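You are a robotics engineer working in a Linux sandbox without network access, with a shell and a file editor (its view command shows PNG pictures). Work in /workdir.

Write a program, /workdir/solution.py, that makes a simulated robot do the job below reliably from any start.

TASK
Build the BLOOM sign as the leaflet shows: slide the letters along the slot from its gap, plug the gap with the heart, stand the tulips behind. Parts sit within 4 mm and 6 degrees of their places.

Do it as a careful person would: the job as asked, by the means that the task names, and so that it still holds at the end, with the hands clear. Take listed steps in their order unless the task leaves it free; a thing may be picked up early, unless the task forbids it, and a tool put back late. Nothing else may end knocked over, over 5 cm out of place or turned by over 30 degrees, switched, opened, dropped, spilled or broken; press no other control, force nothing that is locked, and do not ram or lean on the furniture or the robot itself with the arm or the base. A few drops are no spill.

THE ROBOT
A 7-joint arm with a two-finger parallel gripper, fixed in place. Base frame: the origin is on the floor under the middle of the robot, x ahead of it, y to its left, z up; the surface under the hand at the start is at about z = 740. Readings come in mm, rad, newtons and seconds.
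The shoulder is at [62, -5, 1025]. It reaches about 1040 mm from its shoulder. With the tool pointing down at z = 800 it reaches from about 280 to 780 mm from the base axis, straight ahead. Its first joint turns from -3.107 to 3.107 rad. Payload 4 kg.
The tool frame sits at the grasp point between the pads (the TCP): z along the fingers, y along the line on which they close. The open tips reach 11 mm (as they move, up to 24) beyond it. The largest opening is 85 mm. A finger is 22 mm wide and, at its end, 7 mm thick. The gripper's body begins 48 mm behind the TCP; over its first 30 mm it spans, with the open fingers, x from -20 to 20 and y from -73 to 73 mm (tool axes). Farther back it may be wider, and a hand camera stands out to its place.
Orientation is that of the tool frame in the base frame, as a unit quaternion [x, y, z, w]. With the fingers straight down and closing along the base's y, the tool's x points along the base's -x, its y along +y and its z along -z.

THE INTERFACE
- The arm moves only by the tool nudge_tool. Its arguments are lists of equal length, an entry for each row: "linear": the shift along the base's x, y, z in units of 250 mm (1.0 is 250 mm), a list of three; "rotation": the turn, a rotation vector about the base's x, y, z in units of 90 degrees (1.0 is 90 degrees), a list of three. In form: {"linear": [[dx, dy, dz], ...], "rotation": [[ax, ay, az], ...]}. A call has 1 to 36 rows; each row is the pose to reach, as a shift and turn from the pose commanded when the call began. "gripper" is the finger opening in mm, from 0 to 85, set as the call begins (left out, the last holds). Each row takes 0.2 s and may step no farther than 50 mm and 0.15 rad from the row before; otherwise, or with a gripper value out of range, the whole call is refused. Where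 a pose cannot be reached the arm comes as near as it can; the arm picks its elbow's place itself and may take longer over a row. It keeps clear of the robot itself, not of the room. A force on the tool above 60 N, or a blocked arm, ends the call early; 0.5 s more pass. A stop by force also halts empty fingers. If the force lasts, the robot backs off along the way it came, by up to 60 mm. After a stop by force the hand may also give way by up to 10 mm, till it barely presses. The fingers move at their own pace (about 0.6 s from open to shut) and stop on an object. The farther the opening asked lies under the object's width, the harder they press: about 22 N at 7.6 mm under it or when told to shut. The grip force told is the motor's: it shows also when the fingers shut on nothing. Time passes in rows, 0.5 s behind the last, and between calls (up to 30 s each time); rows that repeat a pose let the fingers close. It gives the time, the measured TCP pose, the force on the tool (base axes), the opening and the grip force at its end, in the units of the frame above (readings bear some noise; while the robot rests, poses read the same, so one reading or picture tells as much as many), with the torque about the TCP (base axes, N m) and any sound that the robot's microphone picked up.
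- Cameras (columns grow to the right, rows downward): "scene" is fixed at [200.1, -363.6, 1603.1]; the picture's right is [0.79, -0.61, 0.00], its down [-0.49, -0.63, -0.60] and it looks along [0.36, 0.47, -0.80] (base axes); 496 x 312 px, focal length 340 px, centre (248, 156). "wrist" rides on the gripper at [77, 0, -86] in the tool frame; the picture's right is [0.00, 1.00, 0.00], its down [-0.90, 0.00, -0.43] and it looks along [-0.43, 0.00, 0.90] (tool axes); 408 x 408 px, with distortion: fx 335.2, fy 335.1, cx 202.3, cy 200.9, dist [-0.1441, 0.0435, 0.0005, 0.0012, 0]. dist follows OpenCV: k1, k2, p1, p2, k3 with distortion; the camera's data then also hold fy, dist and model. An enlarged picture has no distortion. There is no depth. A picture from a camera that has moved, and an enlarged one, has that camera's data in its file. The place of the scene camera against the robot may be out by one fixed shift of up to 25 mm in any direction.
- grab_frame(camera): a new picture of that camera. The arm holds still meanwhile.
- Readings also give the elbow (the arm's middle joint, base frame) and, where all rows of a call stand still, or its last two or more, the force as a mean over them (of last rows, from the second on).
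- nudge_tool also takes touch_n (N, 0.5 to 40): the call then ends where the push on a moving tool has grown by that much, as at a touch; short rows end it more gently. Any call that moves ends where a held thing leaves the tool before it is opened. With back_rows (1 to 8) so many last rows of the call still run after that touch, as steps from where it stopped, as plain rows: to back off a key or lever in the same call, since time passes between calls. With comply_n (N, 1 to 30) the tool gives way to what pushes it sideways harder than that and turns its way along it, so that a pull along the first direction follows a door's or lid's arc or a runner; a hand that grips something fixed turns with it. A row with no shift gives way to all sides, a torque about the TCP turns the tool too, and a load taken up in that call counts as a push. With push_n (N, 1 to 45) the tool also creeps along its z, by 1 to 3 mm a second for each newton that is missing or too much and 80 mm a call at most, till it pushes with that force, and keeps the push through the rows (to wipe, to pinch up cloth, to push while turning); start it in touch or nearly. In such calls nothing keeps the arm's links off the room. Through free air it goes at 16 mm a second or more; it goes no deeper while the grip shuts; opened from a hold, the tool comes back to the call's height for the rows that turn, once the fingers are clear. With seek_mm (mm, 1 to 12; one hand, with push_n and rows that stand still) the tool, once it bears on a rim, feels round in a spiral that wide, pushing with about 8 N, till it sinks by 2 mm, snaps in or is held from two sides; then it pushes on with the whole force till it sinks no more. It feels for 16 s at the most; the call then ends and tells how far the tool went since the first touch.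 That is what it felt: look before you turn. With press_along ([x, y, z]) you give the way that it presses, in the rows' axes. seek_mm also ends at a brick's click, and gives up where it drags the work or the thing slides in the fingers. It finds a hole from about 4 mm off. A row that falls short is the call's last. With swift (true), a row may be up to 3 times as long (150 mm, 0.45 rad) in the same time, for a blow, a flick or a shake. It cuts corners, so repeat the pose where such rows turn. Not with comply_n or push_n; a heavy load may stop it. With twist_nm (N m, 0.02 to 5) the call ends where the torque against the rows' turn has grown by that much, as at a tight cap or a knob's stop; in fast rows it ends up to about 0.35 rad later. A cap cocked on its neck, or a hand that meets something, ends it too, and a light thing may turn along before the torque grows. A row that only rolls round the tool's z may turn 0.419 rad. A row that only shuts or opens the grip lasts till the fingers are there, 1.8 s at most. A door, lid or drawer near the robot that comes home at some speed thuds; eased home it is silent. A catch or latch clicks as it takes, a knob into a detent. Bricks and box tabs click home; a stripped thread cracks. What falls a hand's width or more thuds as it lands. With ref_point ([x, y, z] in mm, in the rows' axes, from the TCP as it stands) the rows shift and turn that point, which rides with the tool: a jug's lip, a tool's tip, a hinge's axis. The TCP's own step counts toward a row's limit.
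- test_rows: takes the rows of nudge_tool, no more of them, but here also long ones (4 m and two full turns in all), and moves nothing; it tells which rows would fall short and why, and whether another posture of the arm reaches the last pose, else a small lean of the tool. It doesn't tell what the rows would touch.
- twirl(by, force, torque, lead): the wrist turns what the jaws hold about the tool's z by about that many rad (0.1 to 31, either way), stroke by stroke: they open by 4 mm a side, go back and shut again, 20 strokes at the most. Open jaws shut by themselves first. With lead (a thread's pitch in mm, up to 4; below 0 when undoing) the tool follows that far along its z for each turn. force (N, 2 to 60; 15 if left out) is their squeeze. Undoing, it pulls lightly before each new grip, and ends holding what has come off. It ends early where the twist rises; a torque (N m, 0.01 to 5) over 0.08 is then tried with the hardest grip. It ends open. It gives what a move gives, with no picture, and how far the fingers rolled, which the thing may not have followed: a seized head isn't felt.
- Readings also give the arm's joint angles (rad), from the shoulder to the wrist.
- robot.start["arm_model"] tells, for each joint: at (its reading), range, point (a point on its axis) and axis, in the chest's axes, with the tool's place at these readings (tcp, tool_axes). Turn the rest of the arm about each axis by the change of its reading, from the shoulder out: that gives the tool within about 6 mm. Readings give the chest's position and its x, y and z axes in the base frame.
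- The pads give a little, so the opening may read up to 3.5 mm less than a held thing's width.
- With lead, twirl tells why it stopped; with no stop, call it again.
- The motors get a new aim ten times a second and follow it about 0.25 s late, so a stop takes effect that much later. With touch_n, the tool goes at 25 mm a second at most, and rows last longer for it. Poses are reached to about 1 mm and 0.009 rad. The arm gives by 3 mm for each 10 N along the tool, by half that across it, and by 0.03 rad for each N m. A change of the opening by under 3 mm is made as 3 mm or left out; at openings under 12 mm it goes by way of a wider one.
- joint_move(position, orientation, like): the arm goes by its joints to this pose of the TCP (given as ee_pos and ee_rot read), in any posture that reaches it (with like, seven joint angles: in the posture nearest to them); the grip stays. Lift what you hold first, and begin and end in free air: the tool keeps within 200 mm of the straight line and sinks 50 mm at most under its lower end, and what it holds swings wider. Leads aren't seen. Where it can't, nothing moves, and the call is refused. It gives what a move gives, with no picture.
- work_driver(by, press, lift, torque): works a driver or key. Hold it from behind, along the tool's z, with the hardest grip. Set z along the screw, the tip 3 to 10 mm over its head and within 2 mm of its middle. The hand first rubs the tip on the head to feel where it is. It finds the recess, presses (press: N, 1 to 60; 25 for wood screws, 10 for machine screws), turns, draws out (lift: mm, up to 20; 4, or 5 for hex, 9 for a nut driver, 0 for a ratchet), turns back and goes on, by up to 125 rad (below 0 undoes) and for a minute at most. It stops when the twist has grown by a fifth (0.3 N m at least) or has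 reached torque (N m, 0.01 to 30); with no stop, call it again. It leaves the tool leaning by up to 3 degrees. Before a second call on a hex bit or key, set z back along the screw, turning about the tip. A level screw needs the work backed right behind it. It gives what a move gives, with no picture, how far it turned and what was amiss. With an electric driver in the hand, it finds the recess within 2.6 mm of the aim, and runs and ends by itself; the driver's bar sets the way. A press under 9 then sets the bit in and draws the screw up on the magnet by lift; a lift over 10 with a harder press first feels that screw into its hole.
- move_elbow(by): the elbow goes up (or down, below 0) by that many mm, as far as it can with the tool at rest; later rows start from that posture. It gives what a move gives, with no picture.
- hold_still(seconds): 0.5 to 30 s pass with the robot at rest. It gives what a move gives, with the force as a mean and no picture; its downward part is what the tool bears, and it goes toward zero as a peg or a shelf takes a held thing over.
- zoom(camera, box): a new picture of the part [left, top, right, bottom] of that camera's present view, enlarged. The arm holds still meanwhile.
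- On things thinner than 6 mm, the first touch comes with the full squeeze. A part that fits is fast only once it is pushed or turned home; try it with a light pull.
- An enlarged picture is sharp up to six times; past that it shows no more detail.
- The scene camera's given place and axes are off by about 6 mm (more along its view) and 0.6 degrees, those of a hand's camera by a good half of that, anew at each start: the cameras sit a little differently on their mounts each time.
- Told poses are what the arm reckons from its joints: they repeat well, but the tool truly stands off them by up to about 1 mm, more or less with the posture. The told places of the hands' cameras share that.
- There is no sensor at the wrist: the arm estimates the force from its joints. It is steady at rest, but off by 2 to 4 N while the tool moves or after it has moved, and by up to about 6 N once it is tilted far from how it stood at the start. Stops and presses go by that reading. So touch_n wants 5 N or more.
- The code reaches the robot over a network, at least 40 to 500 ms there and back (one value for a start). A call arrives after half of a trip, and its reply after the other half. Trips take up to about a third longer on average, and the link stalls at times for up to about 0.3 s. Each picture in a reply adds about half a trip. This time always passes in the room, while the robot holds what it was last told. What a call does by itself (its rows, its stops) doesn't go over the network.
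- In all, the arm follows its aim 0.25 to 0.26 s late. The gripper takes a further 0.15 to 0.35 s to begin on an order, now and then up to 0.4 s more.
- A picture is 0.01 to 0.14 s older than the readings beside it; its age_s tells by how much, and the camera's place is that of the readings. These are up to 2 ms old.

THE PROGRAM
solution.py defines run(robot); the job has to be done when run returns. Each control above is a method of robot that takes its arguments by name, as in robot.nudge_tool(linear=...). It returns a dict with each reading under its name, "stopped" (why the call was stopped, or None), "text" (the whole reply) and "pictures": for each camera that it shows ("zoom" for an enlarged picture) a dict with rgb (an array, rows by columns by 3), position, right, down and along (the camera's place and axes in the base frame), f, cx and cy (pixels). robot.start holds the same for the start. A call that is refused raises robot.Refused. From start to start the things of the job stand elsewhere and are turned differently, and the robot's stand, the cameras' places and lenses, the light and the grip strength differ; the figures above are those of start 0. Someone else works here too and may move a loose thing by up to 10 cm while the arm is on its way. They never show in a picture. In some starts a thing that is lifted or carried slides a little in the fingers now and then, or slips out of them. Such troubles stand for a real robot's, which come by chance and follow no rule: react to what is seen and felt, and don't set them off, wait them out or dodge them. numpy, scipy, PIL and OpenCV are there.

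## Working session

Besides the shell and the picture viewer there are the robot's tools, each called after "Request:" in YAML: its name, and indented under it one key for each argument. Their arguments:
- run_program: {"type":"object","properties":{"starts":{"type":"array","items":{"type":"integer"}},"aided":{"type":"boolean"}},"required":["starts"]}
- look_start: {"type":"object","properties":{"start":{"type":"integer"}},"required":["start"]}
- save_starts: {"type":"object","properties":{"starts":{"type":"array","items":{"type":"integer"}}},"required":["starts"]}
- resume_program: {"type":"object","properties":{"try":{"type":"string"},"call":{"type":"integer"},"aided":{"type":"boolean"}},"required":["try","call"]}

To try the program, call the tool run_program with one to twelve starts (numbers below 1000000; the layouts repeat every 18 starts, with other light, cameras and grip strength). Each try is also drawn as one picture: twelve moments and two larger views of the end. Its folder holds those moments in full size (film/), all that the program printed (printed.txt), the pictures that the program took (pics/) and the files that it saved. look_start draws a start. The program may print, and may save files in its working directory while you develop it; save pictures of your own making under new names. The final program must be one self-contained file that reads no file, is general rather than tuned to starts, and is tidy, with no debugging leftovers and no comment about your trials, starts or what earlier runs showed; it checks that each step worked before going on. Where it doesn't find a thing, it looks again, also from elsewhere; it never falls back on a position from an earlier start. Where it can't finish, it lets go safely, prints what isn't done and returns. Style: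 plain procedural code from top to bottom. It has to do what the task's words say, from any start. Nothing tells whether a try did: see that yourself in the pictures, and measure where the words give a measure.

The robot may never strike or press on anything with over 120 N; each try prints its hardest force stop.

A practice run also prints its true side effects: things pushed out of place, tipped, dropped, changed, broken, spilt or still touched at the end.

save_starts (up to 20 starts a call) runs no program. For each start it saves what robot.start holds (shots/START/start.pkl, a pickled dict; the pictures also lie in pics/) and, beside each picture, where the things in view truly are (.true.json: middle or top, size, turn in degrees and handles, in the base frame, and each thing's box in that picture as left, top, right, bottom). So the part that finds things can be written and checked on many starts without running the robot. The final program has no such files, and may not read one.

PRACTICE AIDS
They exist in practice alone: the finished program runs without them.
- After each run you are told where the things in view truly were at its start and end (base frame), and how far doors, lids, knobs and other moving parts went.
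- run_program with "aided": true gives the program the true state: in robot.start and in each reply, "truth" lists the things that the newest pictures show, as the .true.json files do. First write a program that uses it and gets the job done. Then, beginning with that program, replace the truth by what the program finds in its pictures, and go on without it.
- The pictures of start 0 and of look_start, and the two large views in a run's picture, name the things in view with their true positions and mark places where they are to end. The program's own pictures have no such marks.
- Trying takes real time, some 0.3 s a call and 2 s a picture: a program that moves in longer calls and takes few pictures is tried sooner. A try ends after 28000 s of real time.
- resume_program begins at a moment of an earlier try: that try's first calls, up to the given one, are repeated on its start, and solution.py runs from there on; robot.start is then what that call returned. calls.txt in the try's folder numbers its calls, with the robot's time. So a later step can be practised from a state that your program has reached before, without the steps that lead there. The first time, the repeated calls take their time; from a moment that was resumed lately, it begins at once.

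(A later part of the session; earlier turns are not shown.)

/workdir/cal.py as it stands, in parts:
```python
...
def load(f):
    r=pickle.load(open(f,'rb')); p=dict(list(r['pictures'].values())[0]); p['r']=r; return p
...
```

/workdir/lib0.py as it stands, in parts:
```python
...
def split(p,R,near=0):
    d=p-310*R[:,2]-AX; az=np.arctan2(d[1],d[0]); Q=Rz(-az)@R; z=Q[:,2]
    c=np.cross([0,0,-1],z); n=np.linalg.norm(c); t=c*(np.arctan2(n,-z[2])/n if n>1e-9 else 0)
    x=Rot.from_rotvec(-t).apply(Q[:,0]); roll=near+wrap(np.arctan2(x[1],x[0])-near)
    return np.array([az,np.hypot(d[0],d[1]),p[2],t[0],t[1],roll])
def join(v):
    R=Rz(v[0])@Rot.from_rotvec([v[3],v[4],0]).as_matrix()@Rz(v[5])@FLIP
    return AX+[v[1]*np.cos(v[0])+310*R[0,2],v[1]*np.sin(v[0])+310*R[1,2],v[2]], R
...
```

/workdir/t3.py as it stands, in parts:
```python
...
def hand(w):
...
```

View /workdir/v/a.png

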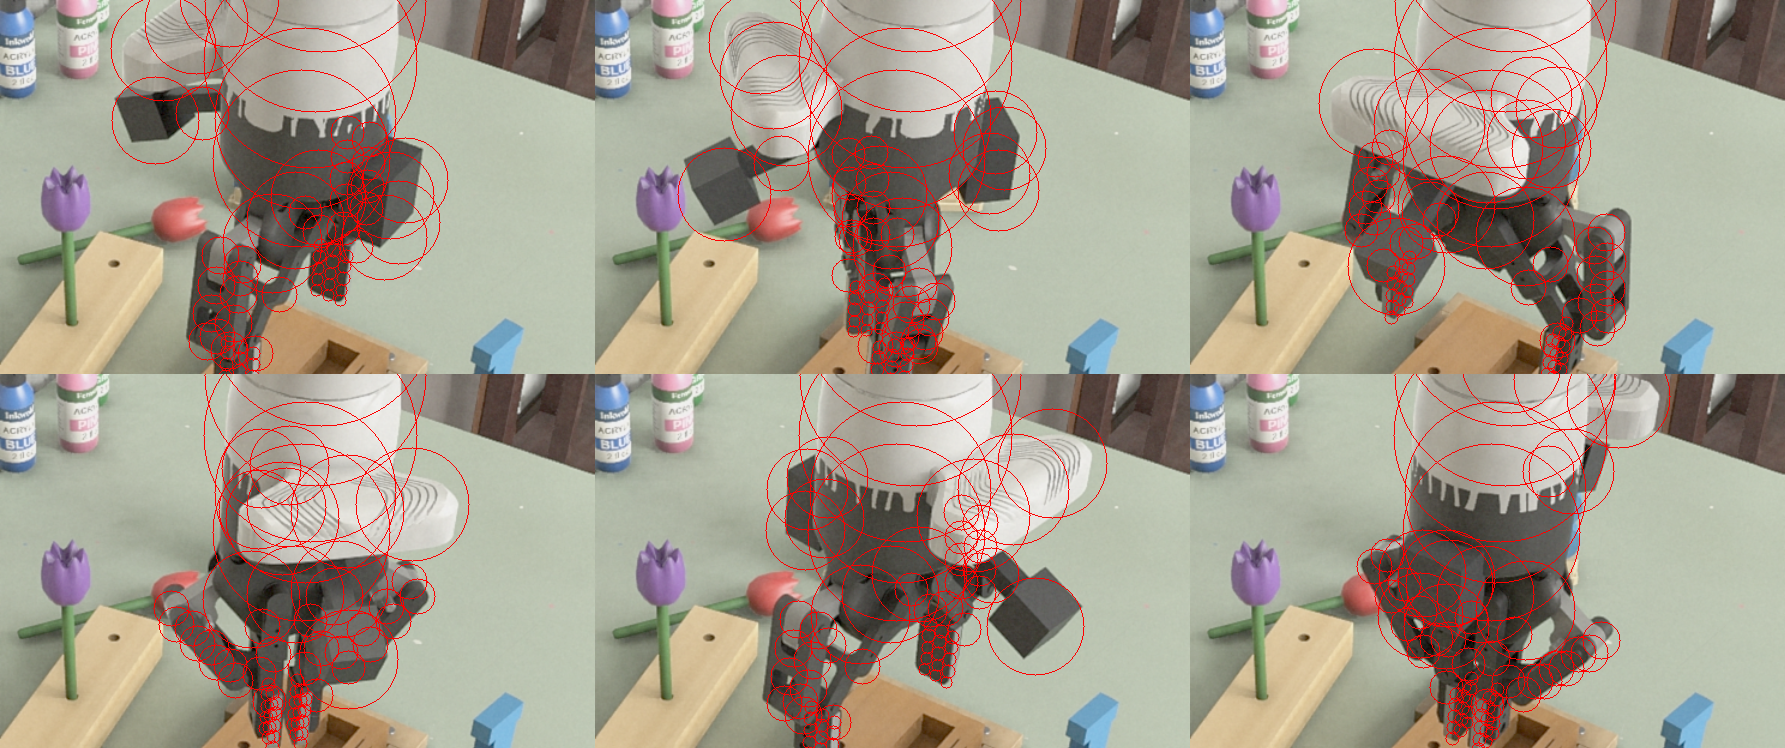

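```bash
cd /workdir; mkdir -p src; cat > src/10_head.py <<'E'
"""Builds the BLOOM sign: letters along the slot, the heart in the gap, the tulips behind.

Lengths are in mm and poses are 4x4 matrices in the base frame. The plinth's frame lies in the
middle of its top, with x to the reader's right and y to the back.
"""
from types import SimpleNamespace

import cv2
import numpy as np
from scipy import ndimage
from scipy.optimize import least_squares, linear_sum_assignment, minimize
from scipy.spatial.transform import Rotation

# What the leaflet shows, from left to right.
WORD = ["B", "L", "O", "O", "M"]
TULIPS = ["red", "yellow", "purple"]

# The furniture.
TABLE_GUESS = 740.0
TABLE_RGB = np.array([150.0, 163.0, 138.0])
PLINTH_SIZE = (372.0, 90.0, 30.0)
RACK_SIZE = (200.0, 50.0, 30.0)
HOLES = np.array([[-112.0, 24.0, 0.0], [0.0, 24.0, 0.0], [112.0, 24.0, 0.0]])
HOLE_RADIUS, HOLE_DEPTH = 4.25, 22.0
SLOT_Y, SLOT_END, SLOT_DEPTH, GAP_X, PITCH = -18.0, -172.0, 18.0, 140.0, 56.0

# The arm and the hand.
UPPER_ARM, FOREARM, WRIST_TO_TCP = 421.0, 314.5, 310.0
CAMERA_AT = np.array([77.0, 0.0, -86.0])
CAMERA_ALONG = np.array([-0.43, 0.0, 0.903])
POINT_DOWN = np.diag([1.0, -1.0, -1.0])
UP = np.array([0.0, 0.0, 1.0])

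world = SimpleNamespace()


class Setback(Exception):
    """A step did not work; the job may go on after a new look."""


# ---------------------------------------------------------------- geometry

def pose(position=(0, 0, 0), axes=np.eye(3)):
    matrix = np.eye(4)
    matrix[:3, :3], matrix[:3, 3] = axes, position
    return matrix


def turn(axes, *degrees):
    return Rotation.from_euler(axes, degrees if len(axes) > 1 else degrees[0], degrees=True).as_matrix()


def spin(vector):
    return cv2.Rodrigues(np.array(vector, float))[0]


def spin_between(start, end):
    """The shortest rotation vector that takes one unit vector to another."""
    axis = np.cross(start, end)
    sine = np.linalg.norm(axis)
    return axis * np.arctan2(sine, np.dot(start, end)) / max(sine, 1e-9)


def apply(matrix, points):
    return np.asarray(points, float) @ matrix[:3, :3].T + matrix[:3, 3]


def shifted(matrix, shift):
    return pose(matrix[:3, 3] + shift, matrix[:3, :3])


def unit(vector):
    return vector / np.linalg.norm(vector, axis=-1, keepdims=True)


def wrap(angle):
    return (angle + np.pi) % (2 * np.pi) - np.pi


def heading(vector):
    return np.degrees(np.arctan2(vector[1], vector[0]))


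def angle_between(first, second):
    return np.degrees(np.arccos(np.clip(np.dot(unit(first), unit(second)), -1, 1)))


def box(frame, centre, size):
    """An obstacle: its pose and its half sizes."""
    return frame @ pose(centre), np.array(size, float) / 2


def box_corners(obstacle):
    frame, half = obstacle
    return apply(frame, half * np.array([(x, y, z) for x in (-1, 1) for y in (-1, 1) for z in (-1, 1)]))


def distance_to(boxes, points):
    """How far each point is from the nearest of the boxes (below 0 inside)."""
    nearest = np.full(points.shape[:-1], np.inf)
    for frame, half in boxes:
        over = np.abs((points - frame[:3, 3]) @ frame[:3, :3]) - half
        outside = np.linalg.norm(np.maximum(over, 0), axis=-1)
        nearest = np.minimum(nearest, outside + np.minimum(over.max(-1), 0))
    return nearest


E
cat > src/20_arm.py <<'E'
# ---------------------------------------------------------------- the arm

def tool_pose():
    return pose(world.reading["ee_pos"], Rotation.from_quat(world.reading["ee_rot"]).as_matrix())


def tool_axes(side, pitch=0.0):
    """Fingers down, the camera toward the heading `side`, the fingers leaning that way by `pitch`."""
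    return turn("ZY", side, -pitch) @ POINT_DOWN


def bearing(point):
    return heading(point - world.shoulder)


def posture(tool):
    """With the elbow up: the wrist's distance from the shoulder, its bend and its roll."""
    wrist = tool[:3, 3] - WRIST_TO_TCP * tool[:3, 2] - world.shoulder
    stretch, out = np.linalg.norm(wrist), np.hypot(wrist[0], wrist[1])
    cosine = (stretch ** 2 + FOREARM ** 2 - UPPER_ARM ** 2) / (2 * stretch * FOREARM)
    slope = np.arctan2(wrist[2], out) - np.arccos(np.clip(cosine, -1, 1))
    forearm = np.append(wrist[:2] / out * np.cos(slope), np.sin(slope)) @ tool[:3, :3]
    return stretch, np.arccos(np.clip(forearm[2], -1, 1)), np.arctan2(forearm[1], forearm[0])


def reachable(tool, roll_limit=2.85):
    stretch, bend, roll = posture(tool)
    return 280 < stretch < 716 and 0.3 < bend < 1.92 and abs(roll) < roll_limit


def finger_advance(opening):
    """How far the fingertips stand out beyond where they are when fully open."""
    return np.sqrt(57.5 ** 2 - (opening / 2 - 5.5) ** 2) - 44


def hand_balls(opening):
    """The hand as balls (x, y, z, radius) in the tool frame."""
    y, ahead = opening / 2, finger_advance(opening)
    balls = [(x, y + 3.6, z + ahead, 3.8) for x in (-8, 0, 8) for z in (8, 0, -8, -16, -23)]
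    balls += [(x, y + 8, ahead - 28, 9) for x in (-11, 11)]
    balls += [(x, y / 2 + 10, ahead / 2 - 52, 9) for x in (-11, 11)]
    balls += [(x, (y + 25) * (1 - f) + 60 * f, (ahead - 40) * (1 - f) + (1.5 * ahead - 87) * f, 9)
              for x in (-6, 6) for f in (0, 0.33, 0.66, 1)]
    balls += [(x, -y, z, radius) for x, y, z, radius in balls]
    balls += [(0, y, -72, 24) for y in (-22, 0, 22)] + [(0, 0, z, 42) for z in (-108, -130)]
    balls += [(0, 0, z, 48) for z in range(-160, -320, -30)]
    balls += [(82, 0, -98, 22), (55, 0, -112, 13)] + [(60, y, -150, 24) for y in (-32, 0, 32)]
    balls += [(-48, y, z, 19) for y in (-7, 7) for z in (-90, -112)]
    return np.array(balls, float)


def obstacles(ignore=None):
    """The table, the furniture and the loose parts as boxes."""
    boxes = [box(np.eye(4), (0, 0, world.table - 50), (4000, 4000, 100))] + world.furniture
    for part in world.parts:
        if part is not ignore and part is not world.held and part.pose is not None:
            boxes += [box(part.pose, *piece) for piece in part.shape.boxes]
    return boxes


def clearance(tools, balls, boxes):
    """For each tool pose, the least distance between the balls and the boxes."""
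    tools = np.asarray(tools)
    centres = balls[:, :3] @ tools[:, :3, :3].transpose(0, 2, 1) + tools[:, None, :3, 3]
    return (distance_to(boxes, centres) - balls[:, 3]).min(1)


def load_balls():
    """What the hand holds as balls in the tool frame."""
    if world.held is None:
        return np.zeros((0, 4))
    balls = world.held.shape.balls
    return np.column_stack([apply(world.in_hand, balls[:, :3]), balls[:, 3]])


def follow(poses, **options):
    """Sends poses as rows. Returns whether the arm got to the last one without being stopped."""
    base = tool_pose()
    for first in range(0, len(poses), 36):
        rows = poses[first:first + 36]
        turns = [Rotation.from_matrix(row[:3, :3] @ base[:3, :3].T).as_rotvec() for row in rows]
        world.reading = world.robot.nudge_tool(
            linear=[((row[:3, 3] - base[:3, 3]) / 250).tolist() for row in rows],
            rotation=[(vector / (np.pi / 2)).tolist() for vector in turns], **options)
        base = rows[-1]
        if world.reading["stopped"] or "out of reach" in world.reading["text"]:
            return False
    return True


def straight(start, goal, step=40.0):
    shift = goal[:3, 3] - start[:3, 3]
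    vector = Rotation.from_matrix(goal[:3, :3] @ start[:3, :3].T).as_rotvec()
    count = int(max(np.linalg.norm(shift) / step, np.linalg.norm(vector) / 0.12)) + 1
    return [pose(start[:3, 3] + shift * f, spin(vector * f) @ start[:3, :3])
            for f in np.arange(1, count + 1) / count]


def move(goal, step=40.0, **options):
    return follow(straight(tool_pose(), goal, step), **options)


def move_by(shift, step=40.0, **options):
    return move(shifted(tool_pose(), np.array(shift, float)), step, **options)


def settle(goal):
    """Takes out what a move has left of its error."""
    for _ in range(4):
        if not move(goal, 15) or np.linalg.norm(tool_pose()[:3, 3] - goal[:3, 3]) < 0.3:
            break


def set_fingers(opening):
    follow([tool_pose()], gripper=float(opening))
    return world.reading["gripper_width"]


def to_polar(tool, roll_near):
    """A pose as the wrist's bearing and radius, the TCP's height, the tool's lean (2) and its roll."""
    wrist = tool[:3, 3] - WRIST_TO_TCP * tool[:3, 2] - world.shoulder
    azimuth = np.arctan2(wrist[1], wrist[0])
    axes = spin(-azimuth * UP) @ tool[:3, :3]
    lean = spin_between(-UP, axes[:, 2])
    roll = np.radians(heading(spin(-lean) @ axes[:, 0]))
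    return np.array([azimuth, np.hypot(wrist[0], wrist[1]), tool[2, 3], lean[0], lean[1],
                     roll_near + wrap(roll - roll_near)])


def from_polar(polar):
    azimuth, radius, height, lean_x, lean_y, roll = polar
    axes = spin(azimuth * UP) @ spin([lean_x, lean_y, 0]) @ spin(roll * UP) @ POINT_DOWN
    position = world.shoulder + radius * np.array([np.cos(azimuth), np.sin(azimuth), 0]) + WRIST_TO_TCP * axes[:, 2]
    return pose((position[0], position[1], height), axes)


def within_reach(polar):
    """The same pose, drawn in or pushed out as far as the arm needs it."""
    rise = polar[2] + WRIST_TO_TCP * np.cos(np.hypot(polar[3], polar[4])) - world.shoulder[2]
    radius = np.clip(polar[1], np.sqrt(max(280 ** 2 - rise ** 2, 0)), np.sqrt(max(720 ** 2 - rise ** 2, 0)))
    return np.r_[polar[0], radius, polar[2:]]


def swing(start, end):
    """Rows between two polar poses, the last one twice so that the corner is not cut."""
    change = end - start
    angle = abs(change[0]) + np.hypot(change[3], change[4])
    length = abs(change[0]) * max(start[1], end[1]) + np.hypot(change[1], change[2]) + WRIST_TO_TCP * angle
    count = int(max(length / 46, (angle + abs(change[5])) / 0.14)) + 1
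    return [from_polar(within_reach(start + change * min(i / count, 1))) for i in range(1, count + 2)]


def travel(goal, opening=None, margin=22.0):
    """Goes to a pose in free air, rising on the way as far as the things on the table call for."""
    options = {} if opening is None else {"gripper": float(opening)}
    width = min(max(world.reading["gripper_width"], opening or 0), 85)
    balls, boxes = np.vstack([hand_balls(width), load_balls()]), obstacles()
    start = to_polar(tool_pose(), world.reading["joint angles"][6])
    end = to_polar(goal, posture(goal)[2])
    at_start, at_end = np.minimum(clearance([tool_pose(), goal], balls, boxes) - 3, margin)
    best = None
    for height in [None] + list(np.arange(min(start[2], end[2]), world.table + 400, 30)):
        if height is None:
            legs = [([], margin), (swing(start, end), margin), ([], margin)]
        else:
            over = [np.r_[polar[:2], max(polar[2], height), polar[3:]] for polar in (start, end)]
            legs = [(swing(start, over[0]) if height > start[2] else [], at_start), (swing(*over), margin),
                    (swing(over[1], end) if height > end[2] else [], at_end)]
        spare = min(clearance(rows, balls, boxes).min() - needed for rows, needed in legs if rows)
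        if best is None or spare > best[0] + 0.5:
            best = spare, sum((rows for rows, _ in legs), [])
        if spare >= 0:
            break
    if clearance(best[1], balls, boxes).min() < min(at_start, at_end, 4):
        raise Setback("no free way for the arm")
    if not follow(best[1], **options) or np.linalg.norm(tool_pose()[:3, 3] - goal[:3, 3]) > 8:
        raise Setback("the arm did not get where it was sent")


E
cat > src/30_cam.py <<'E'
# ---------------------------------------------------------------- pictures

def make_view(picture, on_wrist=True):
    """A picture with its camera; `free` marks the pixels that the fingers do not hide."""
    focal = np.array([picture["f"], picture.get("fy", picture["f"])])
    told = pose(picture["position"], np.column_stack([picture["right"], picture["down"], picture["along"]]))
    view = SimpleNamespace(rgb=picture["rgb"], told=told, focal=focal, on_wrist=on_wrist, masks={},
                           centre=np.array([picture["cx"], picture["cy"]]) - 0.5, dist=picture.get("dist"),
                           free=np.ones(picture["rgb"].shape[:2], np.uint8))
    mount_camera(view, world.camera_fix)
    if on_wrist:
        view.tool = tool_pose()
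        balls = hand_balls(min(world.reading["gripper_width"], 85))
        balls = balls[balls[:, 2] > -75]
        pixels, depths = project(view, apply(view.tool, balls[:, :3]))
        for pixel, depth, radius in zip(pixels, depths, balls[:, 3]):
            cv2.circle(view.free, tuple(int(v) for v in pixel), int((radius + 3) * focal[0] / depth), 0, -1)
    return view


def mount_camera(view, fix):
    view.camera = view.told @ fix if view.on_wrist else view.told
    view.eye = view.camera[:3, 3]


def project(view, points):
    """Pixels and depths of points."""
    local = (points - view.eye) @ view.camera[:3, :3]
    depth = local[..., 2]
    flat = np.clip(local[..., :2] / np.maximum(depth, 5)[..., None], -3, 3)
    if view.dist is not None:
        k1, k2, p1, p2 = view.dist[:4]
        squared = (flat ** 2).sum(-1, keepdims=True)
        flat = flat * (1 + k1 * squared + k2 * squared ** 2 + 2 * (flat @ [[p2], [p1]])) + squared * [p2, p1]
    return flat * view.focal + view.centre, depth


def sight_line(view, pixel):
    """The unit direction in which a pixel looks."""
    flat = (np.asarray(pixel, float) - view.centre) / view.focal
    if view.dist is not None:
        flat = cv2.undistortPoints(flat.reshape(1, 1, 2), np.eye(3), np.array(view.dist, float)).ravel()
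    return unit(view.camera[:3, :3] @ np.append(flat, 1))


def sample(view, image, points):
    """The image's values where a 2-D array of points shows, and whether it shows there."""
    pixels, depth = project(view, points)
    pixels = pixels.astype(np.float32)
    shown = (cv2.remap(view.free, pixels, None, cv2.INTER_NEAREST) > 0) & (depth > 5)
    return cv2.remap(image, pixels, None, cv2.INTER_LINEAR), shown


def look():
    return make_view(world.robot.grab_frame(camera="wrist")["pictures"]["wrist"])


def look_closely(wide, points, border=12):
    """An enlarged picture of the part of the present view that holds the points."""
    pixels = project(wide, np.asarray(points))[0]
    size = min(wide.rgb.shape[:2])
    half = int(np.clip(np.ptp(pixels, axis=0).max() / 2 + border, size / 10, size / 2))
    u, v = np.clip((pixels.min(0) + pixels.max(0)) / 2, half, size - half).astype(int).tolist()
    reply = world.robot.zoom(camera="wrist", box=[u - half, v - half, u + half, v + half])
    return make_view(reply["pictures"]["zoom"])


def viewpoint(target, side, pitch, distance):
    """The tool pose that has the target in the middle of the wrist picture."""
    axes = tool_axes(side, pitch)
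    return pose(target - axes @ (CAMERA_AT + distance * CAMERA_ALONG), axes)


def colour_mask(view, colour):
    """1 where the picture has this colour, after balancing the light by the table's colour."""
    if colour not in view.masks:
        balanced = view.rgb.astype(np.float32) * (world.gains if view.on_wrist else 1) / 255
        hue, saturation, value = cv2.split(cv2.cvtColor(balanced.astype(np.float32), cv2.COLOR_RGB2HSV))
        middle, spread, least = COLOURS[colour]
        near = np.abs((hue - middle + 180) % 360 - 180) < spread
        view.masks[colour] = (near & (saturation > least) & (value > 0.07)).astype(np.float32)
    return view.masks[colour]


def level_grid(low, high, height, cell):
    x, y = np.meshgrid(np.arange(low[0], high[0], cell), np.arange(low[1], high[1], cell))
    return np.stack([x, y, np.full_like(x, height)], -1)


def agreement(views, colour, points):
    """For each point, the share of the views that show the colour there, and how many show the point."""
    hits, seen = np.zeros(points.shape[:-1], np.float32), np.zeros(points.shape[:-1], np.float32)
    for view in views:
        values, shown = sample(view, colour_mask(view, colour), points)
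        hits += values * shown
        seen += shown
    return hits / np.maximum(seen, 1), seen


def find_slab(views, colour, size, allowed, cell=4.0):
    """Finds a block of this colour and size on the table. Returns the pose of its top, or None."""
    points = level_grid(world.shoulder - 1000, world.shoulder + 1000, world.table + size[2], cell)
    share = agreement(views, colour, points)[0] * allowed(points)
    reach = int(size[0] / 2 / cell) + 12
    x, y = np.meshgrid(*[np.arange(-reach, reach + 1) * cell] * 2)
    best = 0.45, None
    for yaw in np.radians(np.arange(0, 180, 3)):
        outside = np.maximum(np.abs(x * np.cos(yaw) + y * np.sin(yaw)) - size[0] / 2,
                             np.abs(y * np.cos(yaw) - x * np.sin(yaw)) - size[1] / 2)
        top, around = outside < 0, (outside > 0) & (outside < 25)
        match = cv2.filter2D(share, -1, (top / top.sum() - around / around.sum()).astype(np.float32))
        if match.max() > best[0]:
            best = match.max(), pose(points.reshape(-1, 3)[match.argmax()], spin(yaw * UP))
    slab = best[1]
    if slab is not None and slab[:3, 1] @ (slab[:3, 3] - world.shoulder) < 0:
        slab = slab @ pose(axes=turn("z", 180))
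    return slab


def in_work_area(points):
    radius = np.linalg.norm(points[..., :2] - world.shoulder[:2], axis=-1)
    return (radius > 220) & (radius < 890)


E
python3 - <<'E'
s=open('/workdir/src/10_head.py').read()
s=s.replace('''# The arm and the hand.''','''# Colours: hue, how far it may be off, and the least saturation.
COLOURS = {"blue": (207, 22, 0.33), "pink": (339, 16, 0.3), "red": (0, 13, 0.45), "yellow": (49, 13, 0.62),
           "purple": (273, 25, 0.25), "green": (115, 28, 0.34), "orange": (25, 13, 0.48), "pale": (40, 14, 0.25)}

# The arm and the hand.''')
open('/workdir/src/10_head.py','w').write(s)
E
cat > dev.py <<'E'
import glob,pickle,json,time
exec(''.join(open(f).read() for f in sorted(glob.glob('/workdir/src/*.py'))))
def reset():
    world.camera_fix=np.eye(4); world.table=740.; world.gains=np.ones(3); world.shoulder=np.array([60,0,1025.]); world.parts=[]; world.furniture=[]; world.held=None
E
cat > t4.py <<'E'
from dev import *
import dev
reset()
for s in range(36):
    d=pickle.load(open(f'shots/{s}/start.pkl','rb')); t=time.time()
    v=make_view(d['pictures']['scene'],False)
    P=find_slab([v],'orange',PLINTH_SIZE,in_work_area)
    print(s,None if P is None else (P[:3,3].round(),heading(P[:3,0]).round()),round(time.time()-t,1),d['arm_model']['point'][0],end=' | ' if s%2==0 else '\n')
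E
python3 t4.py
```

```text
0 (array([588.,  44., 770.]), np.float64(-90.0)) 1.1 [60.0, 0.0, -128.4] | 1 (array([ 348., -488.,  770.]), np.float64(-132.0)) 1.0 [60.0, 0.0, -128.4]
2 (array([592.,   8., 770.]), np.float64(-90.0)) 1.1 [60.0, 0.0, -128.4] | 3 (array([ 392., -412.,  770.]), np.float64(-138.0)) 1.2 [60.0, 0.0, -128.4]
4 (array([604., 184., 770.]), np.float64(-99.0)) 1.2 [60.0, 0.0, -128.4] | 5 (array([600., 140., 770.]), np.float64(-90.0)) 1.8 [60.0, 0.0, -128.4]
6 (array([ 388., -468.,  770.]), np.float64(-138.0)) 2.1 [60.0, 0.0, -128.4] | 7 (array([588.,  40., 770.]), np.float64(-90.0)) 1.8 [60.0, 0.0, -128.4]
8 (array([600.,  16., 770.]), np.float64(-90.0)) 1.1 [60.0, 0.0, -128.4] | 9 (array([400., 628., 770.]), np.float64(-105.0)) 1.1 [60.0, 0.0, -128.4]
10 (array([588., -92., 770.]), np.float64(-87.0)) 1.1 [60.0, 0.0, -128.4] | 11 (array([708., 276., 770.]), np.float64(-147.0)) 1.7 [60.0, 0.0, -128.4]
12 (array([ 608., -100.,  770.]), np.float64(-90.0)) 1.3 [60.0, 0.0, -128.4] | 13 (array([592.,  24., 770.]), np.float64(-90.0)) 1.3 [60.0, 0.0, -128.4]
14 (array([592., -92., 770.]), np.float64(-90.0)) 1.1 [60.0, 0.0, -128.4] | 15 (array([ 600., -100.,  770.]), np.float64(-90.0)) 1.3 [60.0, 0.0, -128.4]
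16 (array([592., 120., 770.]), np.float64(-90.0)) 1.3 [60.0, 0.0, -128.4] | 17 (array([ 416., -420.,  770.]), np.float64(-135.0)) 2.1 [60.0, 0.0, -128.4]
18 (array([592.,  28., 770.]), np.float64(-90.0)) 1.2 [60.0, 0.0, -128.4] | 19 (array([708., 284., 770.]), np.float64(-141.0)) 1.1 [60.0, 0.0, -128.4]
20 (array([600.,  48., 770.]), np.float64(-90.0)) 1.1 [60.0, 0.0, -128.4] | 21 (array([ 400., -412.,  770.]), np.float64(-132.0)) 1.3 [60.0, 0.0, -128.4]
22 (array([572., 144., 770.]), np.float64(-90.0)) 1.7 [60.0, 0.0, -128.4] | 23 (array([580., 136., 770.]), np.float64(-90.0)) 1.1 [60.0, 0.0, -128.4]
24 (array([ 316., -496.,  770.]), np.float64(-138.0)) 1.2 [60.0, 0.0, -128.4] | 25 (array([600.,   4., 770.]), np.float64(-90.0)) 1.2 [60.0, 0.0, -128.4]
26 (array([604.,  28., 770.]), np.float64(-90.0)) 1.2 [60.0, 0.0, -128.4] | 27 (array([596., -68., 770.]), np.float64(-90.0)) 1.2 [60.0, 0.0, -128.4]
28 (array([592., -64., 770.]), np.float64(-90.0)) 1.2 [60.0, 0.0, -128.4] | 29 (array([ 364., -464.,  770.]), np.float64(-135.0)) 1.2 [60.0, 0.0, -128.4]
30 (array([ 588., -124.,  770.]), np.float64(-90.0)) 1.2 [60.0, 0.0, -128.4] | 31 (array([588.,   8., 770.]), np.float64(-90.0)) 1.2 [60.0, 0.0, -128.4]
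32 (array([612., -12., 770.]), np.float64(-90.0)) 1.1 [60.0, 0.0, -128.4] | 33 (array([584., -80., 770.]), np.float64(-90.0)) 0.8 [60.0, 0.0, -128.4]
34 (array([600., 116., 770.]), np.float64(-90.0)) 0.7 [60.0, 0.0, -128.4] | 35 (array([ 396., -424.,  770.]), np.float64(-132.0)) 1.0 [60.0, 0.0, -128.4]
```

```bash
cd /workdir && ls && wc -l src/*.py && cat src/10_head.py
```

```text
cal.py
dev.py
lib0.py
mm.py
mont.py
pics
pk.py
rect.py
runs
shots
solution.py
src
start0
t1.py
t2.py
t3.py
t4.py
v
x7.npy
  111 src/10_head.py
  179 src/20_arm.py
  124 src/30_cam.py
  414 total
"""Builds the BLOOM sign: letters along the slot, the heart in the gap, the tulips behind.

Lengths are in mm and poses are 4x4 matrices in the base frame. The plinth's frame lies in the
middle of its top, with x to the reader's right and y to the back.
"""
from types import SimpleNamespace

import cv2
import numpy as np
from scipy import ndimage
from scipy.optimize import least_squares, linear_sum_assignment, minimize
from scipy.spatial.transform import Rotation

# What the leaflet shows, from left to right.
WORD = ["B", "L", "O", "O", "M"]
TULIPS = ["red", "yellow", "purple"]

# The furniture.
TABLE_GUESS = 740.0
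TABLE_RGB = np.array([150.0, 163.0, 138.0])
PLINTH_SIZE = (372.0, 90.0, 30.0)
RACK_SIZE = (200.0, 50.0, 30.0)
HOLES = np.array([[-112.0, 24.0, 0.0], [0.0, 24.0, 0.0], [112.0, 24.0, 0.0]])
HOLE_RADIUS, HOLE_DEPTH = 4.25, 22.0
SLOT_Y, SLOT_END, SLOT_DEPTH, GAP_X, PITCH = -18.0, -172.0, 18.0, 140.0, 56.0

# Colours: hue, how far it may be off, and the least saturation.
COLOURS = {"blue": (207, 22, 0.33), "pink": (339, 16, 0.3), "red": (0, 13, 0.45), "yellow": (49, 13, 0.62),
           "purple": (273, 25, 0.25), "green": (115, 28, 0.34), "orange": (25, 13, 0.48), "pale": (40, 14, 0.25)}

# The arm and the hand.
UPPER_ARM, FOREARM, WRIST_TO_TCP = 421.0, 314.5, 310.0
CAMERA_AT = np.array([77.0, 0.0, -86.0])
CAMERA_ALONG = np.array([-0.43, 0.0, 0.903])
POINT_DOWN = np.diag([1.0, -1.0, -1.0])
UP = np.array([0.0, 0.0, 1.0])

world = SimpleNamespace()


class Setback(Exception):
    """A step did not work; the job may go on after a new look."""


# ---------------------------------------------------------------- geometry

def pose(position=(0, 0, 0), axes=np.eye(3)):
    matrix = np.eye(4)
    matrix[:3, :3], matrix[:3, 3] = axes, position
    return matrix


def turn(axes, *degrees):
    return Rotation.from_euler(axes, degrees if len(axes) > 1 else degrees[0], degrees=True).as_matrix()


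def spin(vector):
    return cv2.Rodrigues(np.array(vector, float))[0]


def spin_between(start, end):
    """The shortest rotation vector that takes one unit vector to another."""
    axis = np.cross(start, end)
    sine = np.linalg.norm(axis)
    return axis * np.arctan2(sine, np.dot(start, end)) / max(sine, 1e-9)


def apply(matrix, points):
    return np.asarray(points, float) @ matrix[:3, :3].T + matrix[:3, 3]


def shifted(matrix, shift):
    return pose(matrix[:3, 3] + shift, matrix[:3, :3])


def unit(vector):
    return vector / np.linalg.norm(vector, axis=-1, keepdims=True)


def wrap(angle):
    return (angle + np.pi) % (2 * np.pi) - np.pi


def heading(vector):
    return np.degrees(np.arctan2(vector[1], vector[0]))


def angle_between(first, second):
    return np.degrees(np.arccos(np.clip(np.dot(unit(first), unit(second)), -1, 1)))


def box(frame, centre, size):
    """An obstacle: its pose and its half sizes."""
    return frame @ pose(centre), np.array(size, float) / 2


def box_corners(obstacle):
    frame, half = obstacle
    return apply(frame, half * np.array([(x, y, z) for x in (-1, 1) for y in (-1, 1) for z in (-1, 1)]))


def distance_to(boxes, points):
    """How far each point is from the nearest of the boxes (below 0 inside)."""
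    nearest = np.full(points.shape[:-1], np.inf)
    for frame, half in boxes:
        over = np.abs((points - frame[:3, 3]) @ frame[:3, :3]) - half
        outside = np.linalg.norm(np.maximum(over, 0), axis=-1)
        nearest = np.minimum(nearest, outside + np.minimum(over.max(-1), 0))
    return nearest
```

```bash
cd /workdir && cat src/20_arm.py
```

```text
# ---------------------------------------------------------------- the arm

def tool_pose():
    return pose(world.reading["ee_pos"], Rotation.from_quat(world.reading["ee_rot"]).as_matrix())


def tool_axes(side, pitch=0.0):
    """Fingers down, the camera toward the heading `side`, the fingers leaning that way by `pitch`."""
    return turn("ZY", side, -pitch) @ POINT_DOWN


def bearing(point):
    return heading(point - world.shoulder)


def posture(tool):
    """With the elbow up: the wrist's distance from the shoulder, its bend and its roll."""
    wrist = tool[:3, 3] - WRIST_TO_TCP * tool[:3, 2] - world.shoulder
    stretch, out = np.linalg.norm(wrist), np.hypot(wrist[0], wrist[1])
    cosine = (stretch ** 2 + FOREARM ** 2 - UPPER_ARM ** 2) / (2 * stretch * FOREARM)
    slope = np.arctan2(wrist[2], out) - np.arccos(np.clip(cosine, -1, 1))
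    forearm = np.append(wrist[:2] / out * np.cos(slope), np.sin(slope)) @ tool[:3, :3]
    return stretch, np.arccos(np.clip(forearm[2], -1, 1)), np.arctan2(forearm[1], forearm[0])


def reachable(tool, roll_limit=2.85):
    stretch, bend, roll = posture(tool)
    return 280 < stretch < 716 and 0.3 < bend < 1.92 and abs(roll) < roll_limit


def finger_advance(opening):
    """How far the fingertips stand out beyond where they are when fully open."""
    return np.sqrt(57.5 ** 2 - (opening / 2 - 5.5) ** 2) - 44


def hand_balls(opening):
    """The hand as balls (x, y, z, radius) in the tool frame."""
    y, ahead = opening / 2, finger_advance(opening)
    balls = [(x, y + 3.6, z + ahead, 3.8) for x in (-8, 0, 8) for z in (8, 0, -8, -16, -23)]
    balls += [(x, y + 8, ahead - 28, 9) for x in (-11, 11)]
    balls += [(x, y / 2 + 10, ahead / 2 - 52, 9) for x in (-11, 11)]
    balls += [(x, (y + 25) * (1 - f) + 60 * f, (ahead - 40) * (1 - f) + (1.5 * ahead - 87) * f, 9)
              for x in (-6, 6) for f in (0, 0.33, 0.66, 1)]
    balls += [(x, -y, z, radius) for x, y, z, radius in balls]
    balls += [(0, y, -72, 24) for y in (-22, 0, 22)] + [(0, 0, z, 42) for z in (-108, -130)]
    balls += [(0, 0, z, 48) for z in range(-160, -320, -30)]
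    balls += [(82, 0, -98, 22), (55, 0, -112, 13)] + [(60, y, -150, 24) for y in (-32, 0, 32)]
    balls += [(-48, y, z, 19) for y in (-7, 7) for z in (-90, -112)]
    return np.array(balls, float)


def obstacles(ignore=None):
    """The table, the furniture and the loose parts as boxes."""
    boxes = [box(np.eye(4), (0, 0, world.table - 50), (4000, 4000, 100))] + world.furniture
    for part in world.parts:
        if part is not ignore and part is not world.held and part.pose is not None:
            boxes += [box(part.pose, *piece) for piece in part.shape.boxes]
    return boxes


def clearance(tools, balls, boxes):
    """For each tool pose, the least distance between the balls and the boxes."""
    tools = np.asarray(tools)
    centres = balls[:, :3] @ tools[:, :3, :3].transpose(0, 2, 1) + tools[:, None, :3, 3]
    return (distance_to(boxes, centres) - balls[:, 3]).min(1)


def load_balls():
    """What the hand holds as balls in the tool frame."""
    if world.held is None:
        return np.zeros((0, 4))
    balls = world.held.shape.balls
    return np.column_stack([apply(world.in_hand, balls[:, :3]), balls[:, 3]])


def follow(poses, **options):
    """Sends poses as rows. Returns whether the arm got to the last one without being stopped."""
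    base = tool_pose()
    for first in range(0, len(poses), 36):
        rows = poses[first:first + 36]
        turns = [Rotation.from_matrix(row[:3, :3] @ base[:3, :3].T).as_rotvec() for row in rows]
        world.reading = world.robot.nudge_tool(
            linear=[((row[:3, 3] - base[:3, 3]) / 250).tolist() for row in rows],
            rotation=[(vector / (np.pi / 2)).tolist() for vector in turns], **options)
        base = rows[-1]
        if world.reading["stopped"] or "out of reach" in world.reading["text"]:
            return False
    return True


def straight(start, goal, step=40.0):
    shift = goal[:3, 3] - start[:3, 3]
    vector = Rotation.from_matrix(goal[:3, :3] @ start[:3, :3].T).as_rotvec()
    count = int(max(np.linalg.norm(shift) / step, np.linalg.norm(vector) / 0.12)) + 1
    return [pose(start[:3, 3] + shift * f, spin(vector * f) @ start[:3, :3])
            for f in np.arange(1, count + 1) / count]


def move(goal, step=40.0, **options):
    return follow(straight(tool_pose(), goal, step), **options)


def move_by(shift, step=40.0, **options):
    return move(shifted(tool_pose(), np.array(shift, float)), step, **options)


def settle(goal):
    """Takes out what a move has left of its error."""
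    for _ in range(4):
        if not move(goal, 15) or np.linalg.norm(tool_pose()[:3, 3] - goal[:3, 3]) < 0.3:
            break


def set_fingers(opening):
    follow([tool_pose()], gripper=float(opening))
    return world.reading["gripper_width"]


def to_polar(tool, roll_near):
    """A pose as the wrist's bearing and radius, the TCP's height, the tool's lean (2) and its roll."""
    wrist = tool[:3, 3] - WRIST_TO_TCP * tool[:3, 2] - world.shoulder
    azimuth = np.arctan2(wrist[1], wrist[0])
    axes = spin(-azimuth * UP) @ tool[:3, :3]
    lean = spin_between(-UP, axes[:, 2])
    roll = np.radians(heading(spin(-lean) @ axes[:, 0]))
    return np.array([azimuth, np.hypot(wrist[0], wrist[1]), tool[2, 3], lean[0], lean[1],
                     roll_near + wrap(roll - roll_near)])


def from_polar(polar):
    azimuth, radius, height, lean_x, lean_y, roll = polar
    axes = spin(azimuth * UP) @ spin([lean_x, lean_y, 0]) @ spin(roll * UP) @ POINT_DOWN
    position = world.shoulder + radius * np.array([np.cos(azimuth), np.sin(azimuth), 0]) + WRIST_TO_TCP * axes[:, 2]
    return pose((position[0], position[1], height), axes)


def within_reach(polar):
    """The same pose, drawn in or pushed out as far as the arm needs it."""
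    rise = polar[2] + WRIST_TO_TCP * np.cos(np.hypot(polar[3], polar[4])) - world.shoulder[2]
    radius = np.clip(polar[1], np.sqrt(max(280 ** 2 - rise ** 2, 0)), np.sqrt(max(720 ** 2 - rise ** 2, 0)))
    return np.r_[polar[0], radius, polar[2:]]


def swing(start, end):
    """Rows between two polar poses, the last one twice so that the corner is not cut."""
    change = end - start
    angle = abs(change[0]) + np.hypot(change[3], change[4])
    length = abs(change[0]) * max(start[1], end[1]) + np.hypot(change[1], change[2]) + WRIST_TO_TCP * angle
    count = int(max(length / 46, (angle + abs(change[5])) / 0.14)) + 1
    return [from_polar(within_reach(start + change * min(i / count, 1))) for i in range(1, count + 2)]


def travel(goal, opening=None, margin=22.0):
    """Goes to a pose in free air, rising on the way as far as the things on the table call for."""
    options = {} if opening is None else {"gripper": float(opening)}
    width = min(max(world.reading["gripper_width"], opening or 0), 85)
    balls, boxes = np.vstack([hand_balls(width), load_balls()]), obstacles()
    start = to_polar(tool_pose(), world.reading["joint angles"][6])
    end = to_polar(goal, posture(goal)[2])
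    at_start, at_end = np.minimum(clearance([tool_pose(), goal], balls, boxes) - 3, margin)
    best = None
    for height in [None] + list(np.arange(min(start[2], end[2]), world.table + 400, 30)):
        if height is None:
            legs = [([], margin), (swing(start, end), margin), ([], margin)]
        else:
            over = [np.r_[polar[:2], max(polar[2], height), polar[3:]] for polar in (start, end)]
            legs = [(swing(start, over[0]) if height > start[2] else [], at_start), (swing(*over), margin),
                    (swing(over[1], end) if height > end[2] else [], at_end)]
        spare = min(clearance(rows, balls, boxes).min() - needed for rows, needed in legs if rows)
        if best is None or spare > best[0] + 0.5:
            best = spare, sum((rows for rows, _ in legs), [])
        if spare >= 0:
            break
    if clearance(best[1], balls, boxes).min() < min(at_start, at_end, 4):
        raise Setback("no free way for the arm")
    if not follow(best[1], **options) or np.linalg.norm(tool_pose()[:3, 3] - goal[:3, 3]) > 8:
        raise Setback("the arm did not get where it was sent")
```

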